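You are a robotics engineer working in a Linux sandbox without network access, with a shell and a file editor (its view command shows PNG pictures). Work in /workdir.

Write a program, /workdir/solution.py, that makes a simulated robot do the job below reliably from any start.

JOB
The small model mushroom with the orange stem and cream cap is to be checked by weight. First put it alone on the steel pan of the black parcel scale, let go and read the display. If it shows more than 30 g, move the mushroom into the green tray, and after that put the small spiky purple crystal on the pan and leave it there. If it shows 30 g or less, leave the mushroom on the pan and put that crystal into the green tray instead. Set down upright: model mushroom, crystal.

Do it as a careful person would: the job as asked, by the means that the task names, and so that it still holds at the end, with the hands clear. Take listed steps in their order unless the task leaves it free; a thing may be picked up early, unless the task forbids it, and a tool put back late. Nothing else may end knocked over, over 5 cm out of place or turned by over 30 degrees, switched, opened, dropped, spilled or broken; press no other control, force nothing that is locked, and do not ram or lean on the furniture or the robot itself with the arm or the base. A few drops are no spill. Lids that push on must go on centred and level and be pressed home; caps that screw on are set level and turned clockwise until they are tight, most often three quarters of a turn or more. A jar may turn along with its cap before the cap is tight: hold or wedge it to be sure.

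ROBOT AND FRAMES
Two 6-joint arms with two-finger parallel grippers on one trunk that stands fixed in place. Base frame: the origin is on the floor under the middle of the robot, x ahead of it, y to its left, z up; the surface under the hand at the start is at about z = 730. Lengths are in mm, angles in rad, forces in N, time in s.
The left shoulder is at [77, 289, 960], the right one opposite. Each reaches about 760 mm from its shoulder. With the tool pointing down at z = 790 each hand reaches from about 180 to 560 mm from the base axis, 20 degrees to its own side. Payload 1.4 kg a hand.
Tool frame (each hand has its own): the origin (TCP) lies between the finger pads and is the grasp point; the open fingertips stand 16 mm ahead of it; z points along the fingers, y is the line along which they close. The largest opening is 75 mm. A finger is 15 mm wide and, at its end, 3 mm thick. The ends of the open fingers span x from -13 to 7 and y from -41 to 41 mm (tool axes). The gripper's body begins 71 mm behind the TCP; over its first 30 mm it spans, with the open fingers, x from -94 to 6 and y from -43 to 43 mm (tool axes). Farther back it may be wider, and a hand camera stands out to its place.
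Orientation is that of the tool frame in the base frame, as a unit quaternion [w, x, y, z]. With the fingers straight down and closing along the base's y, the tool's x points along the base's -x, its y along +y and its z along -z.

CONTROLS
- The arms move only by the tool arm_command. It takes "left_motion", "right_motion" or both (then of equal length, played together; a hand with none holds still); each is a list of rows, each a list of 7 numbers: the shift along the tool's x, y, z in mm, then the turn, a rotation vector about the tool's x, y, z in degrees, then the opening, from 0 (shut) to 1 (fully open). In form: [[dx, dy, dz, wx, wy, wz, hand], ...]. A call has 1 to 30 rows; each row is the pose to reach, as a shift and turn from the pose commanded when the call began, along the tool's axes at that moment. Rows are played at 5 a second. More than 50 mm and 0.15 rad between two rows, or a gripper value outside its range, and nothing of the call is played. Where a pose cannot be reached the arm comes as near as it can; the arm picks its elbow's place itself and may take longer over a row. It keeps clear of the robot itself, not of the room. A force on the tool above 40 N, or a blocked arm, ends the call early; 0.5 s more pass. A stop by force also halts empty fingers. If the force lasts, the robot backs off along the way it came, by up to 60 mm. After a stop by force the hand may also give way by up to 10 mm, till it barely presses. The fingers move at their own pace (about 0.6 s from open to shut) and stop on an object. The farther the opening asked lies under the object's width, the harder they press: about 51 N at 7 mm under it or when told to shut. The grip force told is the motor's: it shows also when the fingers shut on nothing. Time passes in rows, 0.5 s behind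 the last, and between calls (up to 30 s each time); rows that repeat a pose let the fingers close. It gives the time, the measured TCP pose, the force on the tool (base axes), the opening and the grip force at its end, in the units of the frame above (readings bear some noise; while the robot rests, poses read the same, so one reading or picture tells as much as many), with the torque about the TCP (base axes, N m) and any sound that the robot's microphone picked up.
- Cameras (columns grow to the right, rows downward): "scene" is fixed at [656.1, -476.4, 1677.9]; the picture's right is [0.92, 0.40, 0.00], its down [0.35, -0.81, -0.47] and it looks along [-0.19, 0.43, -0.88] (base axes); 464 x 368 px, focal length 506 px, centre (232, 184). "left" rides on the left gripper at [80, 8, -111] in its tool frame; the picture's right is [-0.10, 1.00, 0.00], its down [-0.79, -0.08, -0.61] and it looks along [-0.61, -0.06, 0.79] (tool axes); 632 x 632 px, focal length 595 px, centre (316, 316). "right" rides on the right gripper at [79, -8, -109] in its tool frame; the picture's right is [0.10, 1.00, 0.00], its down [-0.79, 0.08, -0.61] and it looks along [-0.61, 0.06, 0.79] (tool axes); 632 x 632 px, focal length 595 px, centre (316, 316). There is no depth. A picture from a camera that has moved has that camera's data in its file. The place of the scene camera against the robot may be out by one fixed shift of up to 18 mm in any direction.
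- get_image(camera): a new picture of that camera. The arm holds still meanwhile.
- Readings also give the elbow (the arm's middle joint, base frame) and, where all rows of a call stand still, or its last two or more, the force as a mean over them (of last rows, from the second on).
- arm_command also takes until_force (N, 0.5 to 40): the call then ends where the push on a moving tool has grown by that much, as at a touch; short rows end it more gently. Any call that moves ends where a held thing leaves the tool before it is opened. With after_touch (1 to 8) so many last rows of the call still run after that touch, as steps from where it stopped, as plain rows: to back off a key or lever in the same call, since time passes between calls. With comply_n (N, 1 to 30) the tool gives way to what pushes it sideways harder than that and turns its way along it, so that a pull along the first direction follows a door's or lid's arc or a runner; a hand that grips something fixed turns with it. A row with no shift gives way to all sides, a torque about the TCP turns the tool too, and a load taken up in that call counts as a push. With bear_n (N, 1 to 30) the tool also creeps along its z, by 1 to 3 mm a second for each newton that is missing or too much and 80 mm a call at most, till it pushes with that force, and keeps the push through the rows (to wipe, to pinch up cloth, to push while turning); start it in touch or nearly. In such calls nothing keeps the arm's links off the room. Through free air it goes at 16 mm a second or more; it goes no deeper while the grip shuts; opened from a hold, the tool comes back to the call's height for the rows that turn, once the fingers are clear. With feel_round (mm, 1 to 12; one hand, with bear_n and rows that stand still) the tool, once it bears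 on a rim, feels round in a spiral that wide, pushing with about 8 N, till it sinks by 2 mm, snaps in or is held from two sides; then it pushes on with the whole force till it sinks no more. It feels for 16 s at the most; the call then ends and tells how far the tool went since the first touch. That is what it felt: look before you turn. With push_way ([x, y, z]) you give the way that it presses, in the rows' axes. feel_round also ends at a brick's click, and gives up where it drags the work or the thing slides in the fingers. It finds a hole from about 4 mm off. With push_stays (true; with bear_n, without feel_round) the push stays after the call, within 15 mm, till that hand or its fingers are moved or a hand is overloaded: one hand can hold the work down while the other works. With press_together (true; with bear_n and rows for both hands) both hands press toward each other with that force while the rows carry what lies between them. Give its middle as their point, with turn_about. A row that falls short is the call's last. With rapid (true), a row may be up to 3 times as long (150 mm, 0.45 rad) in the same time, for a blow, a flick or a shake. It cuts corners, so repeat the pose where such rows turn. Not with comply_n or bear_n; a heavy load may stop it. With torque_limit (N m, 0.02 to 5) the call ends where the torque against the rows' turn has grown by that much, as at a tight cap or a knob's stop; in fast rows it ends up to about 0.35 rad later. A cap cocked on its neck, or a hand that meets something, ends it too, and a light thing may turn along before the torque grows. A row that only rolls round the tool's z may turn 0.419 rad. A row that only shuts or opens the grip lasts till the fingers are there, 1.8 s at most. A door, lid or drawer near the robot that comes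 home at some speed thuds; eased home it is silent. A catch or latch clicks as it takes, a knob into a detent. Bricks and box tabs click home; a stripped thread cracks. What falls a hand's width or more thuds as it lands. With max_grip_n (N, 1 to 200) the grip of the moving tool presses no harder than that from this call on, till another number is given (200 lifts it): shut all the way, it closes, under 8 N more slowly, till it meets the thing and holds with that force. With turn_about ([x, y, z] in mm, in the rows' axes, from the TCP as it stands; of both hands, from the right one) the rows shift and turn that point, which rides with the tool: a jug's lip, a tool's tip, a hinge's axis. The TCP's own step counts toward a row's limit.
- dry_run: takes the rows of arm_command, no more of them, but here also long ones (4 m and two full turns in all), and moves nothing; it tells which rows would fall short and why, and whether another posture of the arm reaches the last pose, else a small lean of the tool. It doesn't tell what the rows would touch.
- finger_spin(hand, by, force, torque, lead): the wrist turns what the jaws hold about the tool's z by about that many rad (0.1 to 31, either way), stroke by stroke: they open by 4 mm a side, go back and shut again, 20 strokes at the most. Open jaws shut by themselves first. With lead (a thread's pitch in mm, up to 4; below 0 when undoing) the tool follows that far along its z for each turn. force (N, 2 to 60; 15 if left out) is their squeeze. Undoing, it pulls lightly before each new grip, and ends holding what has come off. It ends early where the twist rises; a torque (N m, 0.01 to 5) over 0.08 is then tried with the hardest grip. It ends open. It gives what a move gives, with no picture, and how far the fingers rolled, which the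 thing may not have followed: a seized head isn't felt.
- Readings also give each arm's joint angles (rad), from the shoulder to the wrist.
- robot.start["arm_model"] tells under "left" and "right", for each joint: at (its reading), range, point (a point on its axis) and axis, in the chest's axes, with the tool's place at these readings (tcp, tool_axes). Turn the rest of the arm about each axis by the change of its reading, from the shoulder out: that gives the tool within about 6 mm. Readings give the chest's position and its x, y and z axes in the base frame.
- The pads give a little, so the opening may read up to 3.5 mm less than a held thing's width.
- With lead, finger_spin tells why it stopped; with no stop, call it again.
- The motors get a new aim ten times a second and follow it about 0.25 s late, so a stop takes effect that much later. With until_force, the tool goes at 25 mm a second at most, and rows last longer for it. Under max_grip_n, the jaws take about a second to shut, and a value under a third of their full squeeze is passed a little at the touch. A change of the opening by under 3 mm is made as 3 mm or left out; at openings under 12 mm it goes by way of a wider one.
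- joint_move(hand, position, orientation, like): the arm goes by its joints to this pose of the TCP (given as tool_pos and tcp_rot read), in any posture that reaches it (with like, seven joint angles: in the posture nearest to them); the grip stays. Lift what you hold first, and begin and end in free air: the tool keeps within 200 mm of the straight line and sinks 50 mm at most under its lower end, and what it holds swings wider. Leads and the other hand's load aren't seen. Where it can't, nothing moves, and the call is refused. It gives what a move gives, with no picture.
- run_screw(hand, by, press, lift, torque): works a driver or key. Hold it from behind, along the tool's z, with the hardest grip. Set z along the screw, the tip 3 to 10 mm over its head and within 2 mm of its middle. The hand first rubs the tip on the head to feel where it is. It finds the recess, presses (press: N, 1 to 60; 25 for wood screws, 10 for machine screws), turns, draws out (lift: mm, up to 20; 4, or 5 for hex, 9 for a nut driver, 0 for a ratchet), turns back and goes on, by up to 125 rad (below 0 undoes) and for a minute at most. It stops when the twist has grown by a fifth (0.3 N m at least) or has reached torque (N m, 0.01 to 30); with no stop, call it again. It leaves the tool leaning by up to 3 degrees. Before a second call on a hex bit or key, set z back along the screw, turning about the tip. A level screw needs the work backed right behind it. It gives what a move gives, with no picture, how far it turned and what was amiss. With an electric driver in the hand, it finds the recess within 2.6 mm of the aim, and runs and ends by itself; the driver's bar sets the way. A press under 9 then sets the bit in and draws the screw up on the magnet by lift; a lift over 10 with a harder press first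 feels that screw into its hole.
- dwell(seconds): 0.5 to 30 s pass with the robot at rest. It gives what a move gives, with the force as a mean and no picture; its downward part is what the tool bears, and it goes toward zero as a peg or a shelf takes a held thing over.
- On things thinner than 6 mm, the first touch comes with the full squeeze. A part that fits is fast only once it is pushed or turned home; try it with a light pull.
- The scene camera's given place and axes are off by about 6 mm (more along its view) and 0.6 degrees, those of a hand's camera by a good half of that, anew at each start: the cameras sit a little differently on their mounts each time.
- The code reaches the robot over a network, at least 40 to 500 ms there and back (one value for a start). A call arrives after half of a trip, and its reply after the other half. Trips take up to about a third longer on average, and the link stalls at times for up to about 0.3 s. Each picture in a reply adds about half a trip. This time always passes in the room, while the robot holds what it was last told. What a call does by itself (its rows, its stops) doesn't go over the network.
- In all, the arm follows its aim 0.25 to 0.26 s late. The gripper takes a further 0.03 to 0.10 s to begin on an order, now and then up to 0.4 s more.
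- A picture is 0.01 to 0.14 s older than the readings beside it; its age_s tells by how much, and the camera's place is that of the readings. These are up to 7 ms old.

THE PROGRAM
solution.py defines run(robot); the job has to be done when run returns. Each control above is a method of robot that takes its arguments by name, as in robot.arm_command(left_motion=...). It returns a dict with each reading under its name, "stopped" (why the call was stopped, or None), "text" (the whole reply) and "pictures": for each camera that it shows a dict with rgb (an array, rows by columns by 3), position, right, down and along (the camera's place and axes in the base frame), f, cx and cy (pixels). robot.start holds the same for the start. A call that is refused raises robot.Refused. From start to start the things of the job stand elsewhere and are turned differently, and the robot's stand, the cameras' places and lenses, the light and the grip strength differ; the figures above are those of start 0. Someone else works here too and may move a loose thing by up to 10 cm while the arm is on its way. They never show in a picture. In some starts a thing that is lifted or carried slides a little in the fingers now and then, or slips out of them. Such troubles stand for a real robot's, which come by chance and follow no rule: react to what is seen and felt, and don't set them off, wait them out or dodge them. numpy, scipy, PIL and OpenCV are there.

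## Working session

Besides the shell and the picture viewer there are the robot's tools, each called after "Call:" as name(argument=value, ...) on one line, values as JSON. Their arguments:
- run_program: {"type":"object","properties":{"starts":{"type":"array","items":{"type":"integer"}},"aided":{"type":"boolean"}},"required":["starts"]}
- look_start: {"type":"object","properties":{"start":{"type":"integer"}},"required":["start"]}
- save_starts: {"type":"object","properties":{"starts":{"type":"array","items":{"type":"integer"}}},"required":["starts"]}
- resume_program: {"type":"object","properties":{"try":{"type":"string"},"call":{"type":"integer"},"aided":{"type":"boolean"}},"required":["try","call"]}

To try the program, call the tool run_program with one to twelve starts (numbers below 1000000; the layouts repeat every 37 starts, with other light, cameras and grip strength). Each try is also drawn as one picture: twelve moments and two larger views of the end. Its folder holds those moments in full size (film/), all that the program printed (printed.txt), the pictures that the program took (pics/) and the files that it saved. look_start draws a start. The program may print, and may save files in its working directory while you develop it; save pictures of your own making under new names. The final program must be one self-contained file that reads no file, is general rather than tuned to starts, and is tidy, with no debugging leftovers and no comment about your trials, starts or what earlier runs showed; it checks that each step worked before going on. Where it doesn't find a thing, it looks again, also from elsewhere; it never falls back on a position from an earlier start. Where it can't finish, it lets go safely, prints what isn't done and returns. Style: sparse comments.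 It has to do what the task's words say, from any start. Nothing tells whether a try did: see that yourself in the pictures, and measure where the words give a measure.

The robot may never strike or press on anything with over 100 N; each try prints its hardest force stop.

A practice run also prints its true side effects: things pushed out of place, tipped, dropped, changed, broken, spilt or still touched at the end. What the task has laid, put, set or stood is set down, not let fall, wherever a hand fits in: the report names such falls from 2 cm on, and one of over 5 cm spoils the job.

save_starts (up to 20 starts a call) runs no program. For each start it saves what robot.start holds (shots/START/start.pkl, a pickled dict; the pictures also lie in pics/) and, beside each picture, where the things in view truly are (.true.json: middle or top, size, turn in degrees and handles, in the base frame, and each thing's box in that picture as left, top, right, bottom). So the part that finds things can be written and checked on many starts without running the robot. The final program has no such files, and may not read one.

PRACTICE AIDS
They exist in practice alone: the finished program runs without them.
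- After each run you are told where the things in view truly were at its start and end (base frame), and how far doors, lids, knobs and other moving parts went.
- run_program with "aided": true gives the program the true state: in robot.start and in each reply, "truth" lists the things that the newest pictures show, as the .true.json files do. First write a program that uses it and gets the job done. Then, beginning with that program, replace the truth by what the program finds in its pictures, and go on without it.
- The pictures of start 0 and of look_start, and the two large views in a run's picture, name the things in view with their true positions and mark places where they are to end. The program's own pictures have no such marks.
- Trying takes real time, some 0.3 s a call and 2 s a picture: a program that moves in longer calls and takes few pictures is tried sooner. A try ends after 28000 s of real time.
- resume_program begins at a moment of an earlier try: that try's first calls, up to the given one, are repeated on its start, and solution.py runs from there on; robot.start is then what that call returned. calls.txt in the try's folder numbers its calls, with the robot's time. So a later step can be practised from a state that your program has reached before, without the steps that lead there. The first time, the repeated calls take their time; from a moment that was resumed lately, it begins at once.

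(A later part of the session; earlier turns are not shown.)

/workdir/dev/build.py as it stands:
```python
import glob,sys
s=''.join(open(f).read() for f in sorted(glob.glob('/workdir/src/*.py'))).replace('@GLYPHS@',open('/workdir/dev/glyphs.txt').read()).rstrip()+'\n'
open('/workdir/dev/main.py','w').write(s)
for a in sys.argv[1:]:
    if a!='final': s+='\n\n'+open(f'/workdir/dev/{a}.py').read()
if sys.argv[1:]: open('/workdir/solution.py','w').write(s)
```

```bash
cd /workdir && python3 dev/build.py final && wc -l solution.py && awk 'length>120' solution.py | wc -l && grep -n -i -E "open\(|pickle|truth|dbg|debug|log\(|imwrite|trial|start [0-9]" solution.py; sed -n '1,235p' solution.py
```

```text
1639 solution.py
0
284:        log = np.log(self.smooth + 10)
393:            found.append((0.7 * abs(np.log(cv2.contourArea(cv2.convexHull(outline)) / 620)), outline))
"""Weighs the model mushroom on the parcel scale, then sorts it and the crystal by the reading.

Places are kept in the scene camera's frame (mm), and each arm is registered to it on the scale.
A tool state is [x, y, z, heading, bank, tilt]; a positive tilt points the fingers forward.
"""

from collections import namedtuple
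from contextlib import suppress
from dataclasses import dataclass
from itertools import product

import cv2
import numpy as np
from numpy.linalg import norm
from scipy import ndimage
from scipy.optimize import least_squares, minimize
from scipy.sparse.csgraph import dijkstra
from scipy.spatial.transform import Rotation

UP = np.array([0.0, 0.0, 1.0])
TABLE = 730.0
PAN = TABLE + 18
TRAY_FLOOR = TABLE + 4
TRAY_RIM = TABLE + 20
OVERHEAD = TABLE + 280
CARRY = TABLE + 42
OPEN, AJAR = 75.0, 66.0
SCALE_SIZE = (219, 169)
TRAY_SIZE = (160, 90)
PAN_SIZE = (140, 146)
PAN_MIDDLE = 18
DISPLAY_MIDDLE = -86
TARE_BUTTON = (-86, -55, PAN)
TRUNK_FRONT, TRUNK_TOP = 150, 920
DEEP_SEAT, TIP_SEAT = np.array([-12.0, 0, -7]), np.array([-6.0, 0, 3])
LIMIT_G = 30
GRIP_N = 25
REGRIP_COST = 6
GOOD_FIT, FAIR_FIT = 1.38, 1.12


class Trouble(Exception):
    """A step did not work."""


class Turned(Trouble):
    """Seen from close by, the thing lies another way than the grip was planned for."""


# ---------------------------------------------------------------- geometry

def turn(vector):
    return cv2.Rodrigues(np.asarray(vector, float))[0]


def rotation_vector(rot):
    return Rotation.from_matrix(rot).as_rotvec()


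def wrap(angles):
    return (angles + np.pi) % (2 * np.pi) - np.pi


def excess(value, limit, step):
    return (np.maximum(value - limit, 0) / step) ** 2


def clearance(aside, over):
    """Signed distance from a block, given how far a point lies beside it and over its top."""
    return np.hypot(np.maximum(aside, 0), np.maximum(over, 0)) + np.minimum(np.maximum(aside, over), 0)


def crowding(gaps, *limits):
    """Cost of the least gap; each limit is a wanted gap and the shortfall that costs 1."""
    least = gaps.min(axis=-1)
    return sum(excess(-least, -wanted, step) for wanted, step in limits)


def unit(vector):
    return vector / norm(vector)


def level(heading):
    return np.stack([np.cos(heading), np.sin(heading), np.zeros_like(heading)], -1)


def angle(a, b):
    return np.arctan2(norm(np.cross(a, b)), a @ b)


def swing(a, b):
    """Rotation vector that turns direction a into direction b."""
    axis = np.cross(a, b)
    return axis / (norm(axis) + 1e-12) * angle(a, b)


def frames(states):
    angles = states[..., 3:].reshape(-1, 3) * [1, 1, -1]
    rot = Rotation.from_euler("ZXY", angles).as_matrix() * [-1, 1, -1]
    return rot.reshape(states.shape[:-1] + (3, 3))


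def state_of(point, rot):
    return np.r_[point, Rotation.from_matrix(rot * [-1, 1, -1]).as_euler("ZXY") * [1, 1, -1]]


def moved(states, shift):
    states = np.array(states, float)
    states[..., :3] += shift
    return states


def span(a, b):
    return np.maximum(norm((a - b)[..., :3], axis=-1), 280 * norm((a - b)[..., 3:], axis=-1))


def slab(size, corner, z):
    way = level(np.radians(np.add.outer([0, 90, 180, 270], np.linspace(0.01, 89.99, 6)).ravel()))
    return np.sign(way) * (np.array([*size, 0]) / 2 - corner) + corner * way + z * UP


def lathe(profile, sides=32):
    way = level(np.linspace(0, 2 * np.pi, sides, endpoint=False))
    return np.vstack([radius * way + z * UP for radius, z in profile])


def spheroid(radius, half_height, z):
    angles = np.linspace(np.arcsin(max(-0.995, -z / half_height)), 1.47, 15)
    return lathe(zip(radius * np.cos(angles), z + half_height * np.sin(angles)), 40)


class Place(namedtuple("Place", "x y yaw")):
    """Where a flat-bottomed thing stands."""

    def to_room(self, points):
        return np.asarray(points, float) @ turn(UP * self.yaw).T + [self.x, self.y, 0]

    def to_own(self, points):
        return (points - [self.x, self.y, 0]) @ turn(UP * self.yaw)

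    def beyond(self, points, size):
        over = np.abs(self.to_own(points)[..., :2]) - np.array(size) / 2
        return clearance(over[..., 0], over[..., 1])


Pose = namedtuple("Pose", "foot axis")
Load = namedtuple("Load", "kind pose bias")


@dataclass(eq=False)
class Kind:
    """A thing's shape round its own axis, and how it is gripped."""

    name: str
    colour: str
    foot: np.ndarray
    body: list
    cap: np.ndarray
    radius: float
    height: float
    lying_slope: float
    grip: float
    opening: float
    widths: tuple
    rise: float
    slant: float

    def envelope(self, pose, spare=0.0):
        return posed(lathe([(self.radius + spare, -spare), (self.radius + spare, self.height + spare)], 8), pose)


MUSHROOM = Kind(
    "mushroom", "orange", foot=spheroid(19.5, 5, 2), cap=spheroid(25.2, 14, 46),
    body=[lathe([(9.5, 5), (7.5, 36)]), lathe([(8, 33), (17.5, 36)])],
    radius=25, height=61, lying_slope=0.1, grip=45, opening=75, widths=(30, 58), rise=56, slant=0.2)
CRYSTAL = Kind(
    "crystal", "purple", foot=spheroid(15.6, 4.5, 3), cap=None, body=[lathe([(10, 5), (15, 22), (5, 39)])],
    radius=17, height=42, lying_slope=-0.06, grip=22, opening=54, widths=(8, 39), rise=50, slant=0.0)

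SCALE_SHAPE = slab(SCALE_SIZE, 20, PAN - 0.5)
TRAY_SHAPE = np.vstack([slab(TRAY_SIZE, 11, TRAY_RIM), slab((151, 81), 11, TABLE + 6)])
RING_RADIUS, RING_WIDTH, RING_MIDDLE = 95, 50, TABLE + 103
RING_SHAPE = lathe([(RING_RADIUS, -RING_WIDTH / 2), (RING_RADIUS, RING_WIDTH / 2)])[:, [0, 2, 1]] + RING_MIDDLE * UP


def posed(shape, pose):
    return shape @ turn(swing(UP, pose.axis)).T + pose.foot


def grip_point(kind, pose):
    return pose.foot + kind.grip * pose.axis


def stands(pose):
    return angle(pose.axis, UP) < 0.6


def lying_axes(kind, count):
    return level(np.arange(count) * 2 * np.pi / count) * np.cos(kind.lying_slope) + np.sin(kind.lying_slope) * UP


def settled_axis(kind, pose):
    """The axis of the thing standing or lying flat, unless it clearly leans on something."""
    if stands(pose):
        return UP
    flat = unit(unit(pose.axis * [1, 1, 0]) + kind.lying_slope * UP)
    return flat if angle(flat, pose.axis) < 0.25 else pose.axis


def resting(kind, point, axis):
    """The pose with this axis on a surface, at a point of it."""
    lowest = posed(np.vstack([kind.foot, *kind.body]), Pose(np.zeros(3), axis))[:, 2].min()
    return Pose(point - lowest * UP, axis)


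def seated(kind, pose, states):
    """These states, shifted so that the thing lies in the middle of the pads, as deep as the surface allows."""
    seat = DEEP_SEAT if kind is MUSHROOM and stands(pose) else TIP_SEAT
    return moved(states, grip_point(kind, pose) - frames(states) @ seat - states[..., :3])


def stand_off(kind, states):
    """States above and behind these grips, with the fingers over the thing's top and all of it in view."""
    back = kind.rise * np.tan(np.clip(states[..., 5:] + kind.slant, -0.3, 0.98))
    return moved(states, kind.rise * UP - back * level(states[..., 3]))


# ---------------------------------------------------------------- pictures

def morph(mask, operation, radius):
    kernel = cv2.getStructuringElement(cv2.MORPH_ELLIPSE, (2 * radius + 1, 2 * radius + 1))
    return cv2.morphologyEx(mask.astype(np.uint8), operation, kernel) > 0


def contours(mask, least=0):
```

```bash
cd /workdir && cat src/2_view.py
```

```text
# ---------------------------------------------------------------- pictures

def morph(mask, operation, radius):
    kernel = cv2.getStructuringElement(cv2.MORPH_ELLIPSE, (2 * radius + 1, 2 * radius + 1))
    return cv2.morphologyEx(mask.astype(np.uint8), operation, kernel) > 0


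def contours(mask, least=0):
    found = cv2.findContours(mask.astype(np.uint8), cv2.RETR_EXTERNAL, cv2.CHAIN_APPROX_NONE)[0]
    return sorted((c[:, 0] for c in found if cv2.contourArea(c) >= least), key=cv2.contourArea, reverse=True)


def hull(pixels):
    return cv2.convexHull(pixels.astype(np.float32), returnPoints=False)[:, 0]


def paint(canvas, pixels, value=1):
    corners = np.clip(pixels[hull(pixels)], -4000, 4000)
    cv2.fillConvexPoly(canvas, np.round(corners * 8).astype(np.int32), value, shift=3)
    return canvas


def outward(corners):
    sides = np.roll(corners, -1, axis=0) - corners
    return sides[:, ::-1] * [1, -1] / (norm(sides, axis=1, keepdims=True) + 1e-9)


def outside(pixels, probes):
    """Signed distance of the probes from the convex outline of the pixels."""
    corners = pixels[hull(pixels)]
    normals = outward(corners)
    return (probes @ normals.T - np.sum(normals * corners, axis=1)).max(axis=1)


def sample(image, pixels, fill=0.0):
    return cv2.remap(image.astype(np.float32), pixels.astype(np.float32), None, cv2.INTER_LINEAR, borderValue=fill)


def unhidden(pixels):
    """How many pixels a point lies inside the part of a hand picture that open fingers leave free."""
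    u, v = pixels[..., 0], pixels[..., 1]
    ahead = np.minimum(np.minimum(u, 631 - u), 225 - v)
    between = np.minimum(np.minimum(u - 190, 445 - u), 495 - v)
    return np.minimum(v, np.maximum(ahead, between))


class View:
    """A picture with its camera. Colours are taken relative to the wood of the table."""

    def __init__(self, picture, wood=None):
        self.rgb = np.ascontiguousarray(picture["rgb"], np.uint8)
        self.position = np.array(picture["position"], float)
        self.rot = Rotation.from_matrix(np.array([picture[k] for k in ("right", "down", "along")]).T).as_matrix()
        self.f = picture["f"]
        self.centre = np.array([picture["cx"], picture["cy"]]) - 0.5
        self.smooth = cv2.GaussianBlur(self.rgb.astype(np.float32), (0, 0), 0.8)
        log = np.log(self.smooth + 10)
        tan = cv2.inRange(cv2.cvtColor(self.rgb, cv2.COLOR_RGB2HSV), (13, 40, 70), (33, 160, 255)) > 0
        if wood is None or tan.mean() > 0.12:
            wood = np.median(log[tan] if tan.any() else log.reshape(-1, 3), axis=0)
        self.reference = wood
        log -= wood
        self.light = light = log[..., 1]
        red, blue = log[..., 0] - light, log[..., 2] - light
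        self.wood = (abs(red - 0.02) < 0.13) & (abs(blue + 0.08) < 0.28) & (light > -1.2)
        self.grey = (abs(red + 0.12) < 0.18) & (abs(blue - 0.39) < 0.22)
        self.dark = self.grey & (light < -0.5)
        self.white = self.grey & (blue > 0.26) & (light > -0.15)
        self.cream = (abs(red + 0.08) < 0.11) & (abs(blue - 0.22) < 0.13) & (light > 0.05)
        self.burnt_out = self.smooth[..., 1] > 250
        self.green = (red < -0.35) & (blue < 0.12) & (light > -1.5)
        self.purple = (blue > 0.6) & (red > -0.05) & (blue - red > 0.45)
        self.orange = (red > 0.36) & (blue < 0.02)

    def project(self, points):
        local = (points - self.position) @ self.rot
        return self.f * local[..., :2] / np.maximum(local[..., 2:], 5) + self.centre

    def ray(self, pixels):
        flat = (np.asarray(pixels, float) - self.centre) / self.f
        return np.concatenate([flat, np.ones_like(flat[..., :1])], axis=-1) @ self.rot.T

    def on_plane(self, pixels, z):
        rays = self.ray(pixels)
        return self.position + rays * (z - self.position[2]) / np.minimum(rays[..., 2:], -1e-3)

    def blank(self):
        return np.zeros(self.light.shape, np.uint8)

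    def table(self):
        patches = contours(morph(self.wood, cv2.MORPH_OPEN, 3), 2500)
        return paint(self.blank(), np.vstack(patches)) > 0 if patches else self.blank() > 0

    def covered(self, shapes):
        canvas = self.blank()
        for shape in shapes:
            paint(canvas, self.project(shape))
        return canvas > 0

    def margin(self):
        return unhidden(np.moveaxis(np.indices(self.light.shape)[::-1], 0, -1))

    def lit(self, points):
        return sample(self.light, self.project(points)[None], -2).mean() > -0.7

    def footprints(self, mask, z):
        return [self.on_plane(c, z)[:, :2].astype(np.float32) for c in contours(mask, 12)]


# ---------------------------------------------------------------- finding things from above

def find_box(view, mask, size, z):
    """Place of the box that a patch of the mask shows; one end of it may lie outside the picture."""
    for outline in contours(mask, 400):
        middle, sides, degrees = cv2.minAreaRect(np.float32(view.on_plane(outline, z)[:, :2]))
        place = Place(*middle, np.radians(degrees + (0 if sides[0] > sides[1] else 90)))
        missing = np.subtract(size, sorted(sides, reverse=True))
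        cut = outline[np.any((outline == 0) | (outline + 1 == mask.shape[::-1]), axis=1)]
        if len(cut) and 0 < missing[0] < 0.4 * size[0]:
            way = np.sign(place.to_own(view.on_plane(cut.mean(axis=0), z))[0])
            place = Place(*place.to_room([way * missing[0] / 2, 0, 0])[:2], place.yaw)
            missing[0] = 0
        patch, drawn = cv2.fillPoly(view.blank(), [outline], 1) > 0, view.covered([place.to_room(slab(size, 15, z))])
        if abs(missing).max() < 13 and np.sum(patch ^ drawn) < 0.16 * patch.sum():
            return place
    return None


def find_tray(view):
    return find_box(view, morph(view.green, cv2.MORPH_CLOSE, 1), TRAY_SIZE, TRAY_RIM - 4)


def find_scale(view):
    """Place of the scale, which is dark unless it mirrors a lamp."""
    grey = view.grey & morph(view.table(), cv2.MORPH_ERODE, 2)
    for mask in (grey & view.dark, grey & ~view.wood, grey):
        mask = morph(ndimage.binary_fill_holes(morph(mask, cv2.MORPH_CLOSE, 1)), cv2.MORPH_OPEN, 5)
        place = find_box(view, mask, SCALE_SIZE, PAN)
        if place is not None:
            return facing([view], place)
    return None


def facing(views, scale):
    """The scale's place with x pointing away from the display, taken to face the robot unless seen otherwise."""
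    window = slab((16, 50), 7, PAN) + [DISPLAY_MIDDLE, 0, 0]
    both = sorted((scale, scale._replace(yaw=scale.yaw - np.pi)), key=lambda place: -np.cos(place.yaw))
    return max(both, key=lambda place: any(view.lit(place.to_room(window)) for view in views))


def shifted(view, shape, others, colour=None):
    """Whether table shows where the shape should be, or its colour shows well outside it."""
    inside = view.covered([shape])
    bare = view.wood & morph(inside, cv2.MORPH_ERODE, 3) & ~view.covered(others)
    around = morph(inside, cv2.MORPH_DILATE, 30) & ~morph(inside, cv2.MORPH_DILATE, 4)
    stray = 0 if colour is None else np.sum(colour & around)
    return bare.sum() + stray > 0.06 * inside.sum()


def spot(view, kind):
    """Grip points of the blobs in a picture from above that may be this thing standing, likeliest first."""
    z = TABLE + kind.grip + 3
    found = []
    if kind is CRYSTAL:
        for outline in view.footprints(morph(view.purple, cv2.MORPH_CLOSE, 1), z):
            found.append((0.7 * abs(np.log(cv2.contourArea(cv2.convexHull(outline)) / 620)), outline))
    else:
        ground = cv2.medianBlur(view.rgb[..., 2].copy(), int(view.f / 16) * 2 + 1)
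        caps = morph((view.cream | view.burnt_out) & (view.smooth[..., 2] > 1.24 * ground), cv2.MORPH_OPEN, 2)
        stems = view.on_plane(np.argwhere(view.orange)[:, ::-1], z)[:, :2]
        pixel = ((view.position[2] - z) / view.f) ** 2
        for outline in view.footprints(caps, z):
            middle, sides, _ = cv2.minAreaRect(outline)
            stem = pixel * np.sum(norm(stems - middle, axis=1) < 62)
            ragged = abs(cv2.contourArea(outline) / (np.pi / 4 * sides[0] * sides[1]) - 1)
            flaw = (abs(max(sides) - 50) + abs(min(sides) - 48)) / 25
            found.append((flaw + 2 * ragged + max(0, stem - 700) / 1000, outline))
    found.sort(key=lambda item: item[0])
    return [np.r_[cv2.minAreaRect(outline)[0], z] for flaw, outline in found if flaw < 0.7]


def find_outline(views, shape, near, least):
    """Place where the shape covers most of each view's mask and least of its table; the views are weighted."""
    maps, seeds = [], []
    for view, mask, weight in views:
        mask = morph(mask, cv2.MORPH_OPEN, 3)
        wood = view.wood.astype(np.uint8)
        for outline in contours(mask, 150)[:3]:
            paint(wood, outline, 0)
            seeds.append(view.on_plane(outline.mean(axis=0), np.percentile(shape[:, 2], 60))[:2])
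        votes = cv2.resize(np.float32(mask) - wood, None, fx=0.5, fy=0.5, interpolation=cv2.INTER_AREA)
        maps.append((view, votes * weight * (2 * norm(view.position - near) / view.f) ** 2))

    def cost(x):
        placed = Place(x[0], x[1], x[2] / 100).to_room(shape)
        covers = (paint(np.zeros(m.shape, np.uint8), v.project(placed) / 2 - 0.25) for v, m in maps)
        return -sum(float(m[c > 0].sum()) for c, (_, m) in zip(covers, maps))

    steps = (-70, -35, 0, 35, 70)
    starts = [np.array([x + dx, y + dy, yaw]) for x, y in seeds if norm([x, y] - near[:2]) < 420
              for dx in steps for dy in steps for yaw in range(0, 314, 35)]
    fits = [minimize(cost, x, method="Nelder-Mead",
                     options={"initial_simplex": x + 25 * np.eye(4, 3), "xatol": 0.7, "fatol": 20})
            for x in sorted(starts, key=cost)[:8]]
    best = min(fits, key=lambda fit: fit.fun, default=None)
    return Place(best.x[0], best.x[1], best.x[2] / 100) if best is not None and best.fun < -least else None


# ---------------------------------------------------------------- measuring with a hand camera

def finger_tip(view, expected):
    u, v = np.round(expected).astype(int)
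    labels, _ = ndimage.label(((view.light < -0.6) & ~view.orange)[v - 40:v + 70, u - 65:u + 65])
    finger = labels == np.bincount(labels[-1], minlength=2)[1:].argmax() + 1
    widths = finger.sum(axis=1)
    top = np.argmax(widths >= 3)
    if 3 <= top <= 80 and 13 < widths[top + 10] < 30 and 28 < widths[top + 25] < 48:
        return np.array([u - 65 + np.nonzero(finger[top + 3])[0].mean(), v - 40 + top])
    return None


def register(view, pivot, spread, places, plays):
    """Fits the camera to the outlines of the scale and the tray, whose places may be off by about plays mm.

    Each column of spread is a shift and a turn about the pivot that one unit of error gives.
    Returns the errors, their covariance and the two places.
    """
    position, rot = view.position, view.rot

    def border(mask):
        edge = mask & ~morph(mask, cv2.MORPH_ERODE, 1) & morph(view.wood, cv2.MORPH_DILATE, 4)
        pixels = np.argwhere(edge)[::2, ::-1].astype(float)
        return pixels[unhidden(pixels) > 2]

    def nudged(x):
        return [Place(*row) for row in places + np.outer(plays, [1, 1, 0.005]) * x[-6:].reshape(2, 3)]

    def misses(x, edges):
        error = spread @ x[:-6]
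        skew = turn(error[3:])
        view.position, view.rot = pivot + skew @ (position - pivot) + error[:3], skew @ rot
        shapes = map(Place.to_room, nudged(x), (SCALE_SHAPE, TRAY_SHAPE))
        return [outside(view.project(shape), pixels) + 1.1 for shape, pixels in zip(shapes, edges)]

    def residuals(x, edges, width):
        off = np.concatenate(misses(x, edges)) / width
        return np.r_[0.5 * off / np.sqrt(1 + off ** 2), x]

    borders = [border(morph(view.grey, cv2.MORPH_OPEN, 3)), border(morph(view.green, cv2.MORPH_OPEN, 2))]
    doubtful = [unit(row) for row in spread[3:] if norm(row) > 0.025]
    fits = []
    for x in [0 * spread[0]] + [sign * row for row in doubtful for sign in (1, -1)]:
        x = np.r_[x, np.zeros(6)]
        for width in (25, 10, 4, 1.5):
            close = [pixels[abs(off) < 3 * width] for pixels, off in zip(borders, misses(x, borders))]
            fit = least_squares(residuals, x, args=(close, width), max_nfev=12)
            x = fit.x
        fits.append(([int(np.sum(abs(off) < 2)) for off in misses(x, borders)], x, fit.jac))
    hits, x, slopes = max(fits, key=lambda item: sum(item[0]) - 2 * item[1] @ item[1])
    view.position, view.rot = position, rot
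    if (hits[0] if doubtful else sum(hits)) < 120 or norm(x) > 6:
        return None
    return x[:-6], np.linalg.inv(slopes.T @ slopes)[:-6, :-6], nudged(x)


def match_blob(view, kind, outline, axis):
    """Pose with this axis whose silhouette covers the blob, and how well it does."""
    size = np.ptp(outline, axis=0).max()
    low = np.maximum(outline.min(axis=0) - 0.5 * size, 0)
    high = np.minimum(outline.max(axis=0) + 0.5 * size, view.light.shape[::-1])
    zoom = 56 / size
    blob = np.zeros(np.ceil((high - low) * zoom).astype(int)[::-1], np.uint8)
    cv2.fillPoly(blob, [np.round((outline - low) * zoom * 8).astype(np.int32)], 1, shift=3)
    middle = np.argwhere(blob).mean(axis=0)[::-1]
    aim, depth = low + middle / zoom, view.f * zoom * np.sqrt(1000 / blob.sum())
    for _ in range(4):
        pose = Pose(view.position + view.ray(aim) * depth - 14 * axis, axis)
        drawn = np.zeros_like(blob)
        parts = [(shape, 1) for shape in (kind.foot, *kind.body)]
        if kind.cap is not None and (view.position - pose.foot) @ axis > 20:
            parts.append((kind.cap, 0))
        for shape, value in parts:
            paint(drawn, (view.project(posed(shape, pose)) - low) * zoom, value)
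        if drawn.sum() < 30:
            return 0.0, pose
        aim = aim + (middle - np.argwhere(drawn).mean(axis=0)[::-1]) / zoom
        depth *= np.sqrt(drawn.sum() / blob.sum())
    return (drawn & blob).sum() / (drawn | blob).sum(), pose


def rim(view, shape, pose):
    """Points of the shape on its silhouette, their pixels and their outward normals."""
    pixels = view.project(posed(shape, pose))
    order = hull(pixels)
    normals = outward(pixels[order])
    normals += np.roll(normals, 1, axis=0)
    return shape[order], pixels[order], normals / (norm(normals, axis=1, keepdims=True) + 1e-9)


def contrast(view, pixels, normals, step):
    change = sample(view.smooth, pixels + step * normals, np.nan) - sample(view.smooth, pixels - step * normals, np.nan)
    return np.nan_to_num(norm(change, axis=-1))


def find_edges(view, shape, pose, reach, mask):
    _, pixels, normals = rim(view, shape, pose)
    steps = np.arange(-reach, reach + 0.1, 0.5)
    normals = normals[:, None]
    probes = pixels[:, None] + normals * steps[:, None]
    strength = contrast(view, probes, normals, 1) * np.exp(-0.5 * (steps / reach) ** 2)
    if mask is not None:
        strength *= (sample(mask, probes - 3 * normals) > 0.5) & (sample(mask, probes + 3.5 * normals) < 0.5)
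    clear = strength.max(axis=1) > 7
    return probes[np.arange(len(probes)), strength.argmax(axis=1)][clear]


def lean_to_cap(view, kind, pose, slack):
    """Leans the pose so that the cap's outline lies on the strongest edges."""
    points, _, normals = rim(view, kind.cap, pose)
    grid = np.linspace(-1, 1, 25) * (2 + kind.grip * slack)
    shifts = np.stack(np.meshgrid(grid, grid, 2 * grid[::3]), axis=-1).reshape(-1, 3)
    shifts = shifts @ (turn(swing(view.rot[:, 2], unit(grip_point(kind, pose) - view.position))) @ view.rot).T
    pixels = view.project(posed(points, pose) + shifts[:, None])
    score = np.sqrt(np.minimum(contrast(view, pixels, normals, 2), 50)).mean(axis=1)
    shift = shifts[np.argmax(score - 0.01 * (shifts @ pose.axis) ** 2)]
    return Pose(pose.foot + shift, pose.axis)


def support(view, shape, pose, edges, tolerance):
    """The share of the shape's outline that has an edge on it."""
    _, pixels, _ = rim(view, shape, pose)
    return np.sum(abs(outside(pixels, edges)) < tolerance) / len(pixels)


def refine(view, kind, pose, slack):
    """Fits the outlines of foot and cap, and tells how well they fit. The axis may change by about slack (rad)."""
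    mask, expected = getattr(view, kind.colour), pose.axis
    across = turn(swing(UP, expected))[:, :2]

    def pose_of(x):
        return Pose(x[:3], unit(expected + across @ x[3:]))

    def residuals(x, parts, start):
        off = np.concatenate([outside(view.project(posed(shape, pose_of(x))), edges) for shape, edges in parts])
        return np.r_[off / (1 + off ** 2) ** 0.4, x[3:] / slack * 2, (x[:3] - start) / 10]

    def fit(parts, start):
        x = np.r_[start.foot, start.axis @ across / (start.axis @ expected)]
        scales = [1, 1, 1, 0.02, 0.02]
        return pose_of(least_squares(residuals, x, args=(parts, start.foot), x_scale=scales, max_nfev=15).x)

    zoom = view.f / norm(pose.foot - view.position)
    for reach in (4, 2):
        pose = fit([(kind.foot, find_edges(view, kind.foot, pose, max(4, reach * zoom), mask))], pose)
    cap_pose = lean_to_cap(view, kind, pose, slack) if kind.cap is not None else None
    for reach in (1.5, 0.8):
        parts = [(kind.foot, find_edges(view, kind.foot, pose, max(3, reach * zoom), mask))]
        if kind.cap is not None:
            parts.append((kind.cap, find_edges(view, kind.cap, cap_pose, max(3, reach * zoom), None)))
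        pose = cap_pose = fit(parts, pose)
    shares = np.array([support(view, shape, pose, edges, 0.5 + 0.25 * zoom) for shape, edges in parts])
    return 1 / np.mean(1 / (shares + 0.01)), pose


def trimmed(view, kind, outline, pose):
    """The part of the blob near this pose, without the side shoot or what joins it from behind."""
    spare = int(min(4 * view.f / norm(pose.foot - view.position), 30))
    near = morph(view.covered(posed(shape, pose) for shape in (kind.foot, *kind.body)), cv2.MORPH_DILATE, spare)
    blob = cv2.fillPoly(view.blank(), [outline], 1) > 0
    return contours(morph(blob & near, cv2.MORPH_OPEN, spare // 4), 150)[:1]


def fit_blob(view, kind, outline, guess, slack):
    """Score and pose of the best fit to the blob with about the guessed axis."""
    def scored(part, axis):
        overlap, pose = match_blob(view, kind, part, axis)
        quality, pose = refine(view, kind, pose, slack) if overlap > 0.55 else (0.0, pose)
        return overlap + quality, pose

    fits = [scored(outline, guess.axis)]
    if fits[0][0] < GOOD_FIT and kind.cap is not None:
        fits += [scored(part, pose.axis) for pose in (guess, fits[0][1]) for part in trimmed(view, kind, outline, pose)]
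    return max(fits, key=lambda fit: fit[0])


def sightings(view, kind, expected, within, slack, other_axes):
    """Poses of all that looks like this thing within reach of the expected pose in a hand picture."""
    found = []
    least = 200 * (view.f / (norm(expected.foot - view.position) + within)) ** 2
    for outline in contours(morph(getattr(view, kind.colour), cv2.MORPH_CLOSE, 2), max(least, 150))[:8]:
        if norm(np.cross(unit(view.ray(outline.mean(axis=0))), expected.foot - view.position)) > within + 25:
            continue
        if kind.cap is None:
            outline = outline[hull(outline)]
        fits = [fit_blob(view, kind, outline, expected, slack)]
        if fits[0][0] < GOOD_FIT:
            matches = sorted((match_blob(view, kind, outline, axis) for axis in other_axes), key=lambda m: -m[0])
            others = (fit_blob(view, kind, outline, pose, 0.25) for _, pose in matches[:3])
            fits += [(score - 0.15, pose) for score, pose in others]
        score, pose = max(fits, key=lambda fit: fit[0])
        if score > FAIR_FIT:
            found.append(pose)
    return found


# ---------------------------------------------------------------- the display

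DIGITS = """
@GLYPHS@
"""
GLYPHS = [
    cv2.resize(np.float32([[".:+#".index(c) for c in row] for row in rows]), (44, 64), interpolation=cv2.INTER_CUBIC)
    for rows in zip(*(line.split() for line in DIGITS.strip().splitlines()))]


def display_face(view, scale):
    """The display window, upright and 240 by 96 pixels, or None where it is not wholly seen."""
    ahead, left = np.meshgrid(np.arange(36, -23, -0.25), np.arange(52, -52, -0.25), indexing="ij")
    points = scale.to_room(np.stack([ahead + DISPLAY_MIDDLE, left, np.full_like(left, PAN)], axis=-1))
    patch = cv2.GaussianBlur(sample(view.rgb[..., 1], view.project(points)), (0, 0), 1)
    dark, bright = np.percentile(patch, [30, 93])
    for outline in contours(patch > (dark + bright) / 2, 18000):
        corners = np.float32([outline[np.argmax(outline @ way)] for way in ((-1, -1), (1, -1), (1, 1), (-1, 1))])
        sides = norm(corners - np.roll(corners, -1, axis=0), axis=1)
        if np.allclose(sides, [243, 96, 243, 96], rtol=0.12):
            warp = cv2.getPerspectiveTransform(corners, np.float32([[0, 0], [239, 0], [239, 95], [0, 95]]))
            return cv2.warpPerspective(patch, warp, (240, 96))
    return None


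def read_face(face):
    """The grams shown. The text is centred, so its width tells the number of digits."""
    paper = cv2.blur(np.percentile(face[4:-4], 95, axis=0)[None].astype(np.float32), (31, 1))
    ink = 1 - np.float32(face) / np.maximum(paper, 1)
    columns = np.nonzero(np.sum(ink[8:-8, 6:-6] > 0.55 * np.percentile(ink, 97), axis=0) > 2)[0]
    if len(columns) == 0:
        return None
    count = int(round((np.ptp(columns) - 66) / 45))
    if not 1 <= count <= 3:
        return None
    zoom = 1.057 if count < 3 else 1.0
    grams = 0
    for i in range(count):
        middle = 120 + 44 * zoom * (i - 0.3 - count / 2)
        warp = np.float32([[zoom, 0, middle - 27.5 * zoom], [0, zoom, 43 - 36.5 * zoom]])
        cell = cv2.warpAffine(ink, warp, (56, 74), flags=cv2.WARP_INVERSE_MAP | cv2.INTER_LINEAR)
        scores = [cv2.matchTemplate(cell, glyph, cv2.TM_CCOEFF_NORMED).max() for glyph in GLYPHS]
        second, best = np.sort(scores)[-2:]
        if best < 0.8 or best - second < 0.03:
            return None
        grams = 10 * grams + int(np.argmax(scores))
    return grams
```

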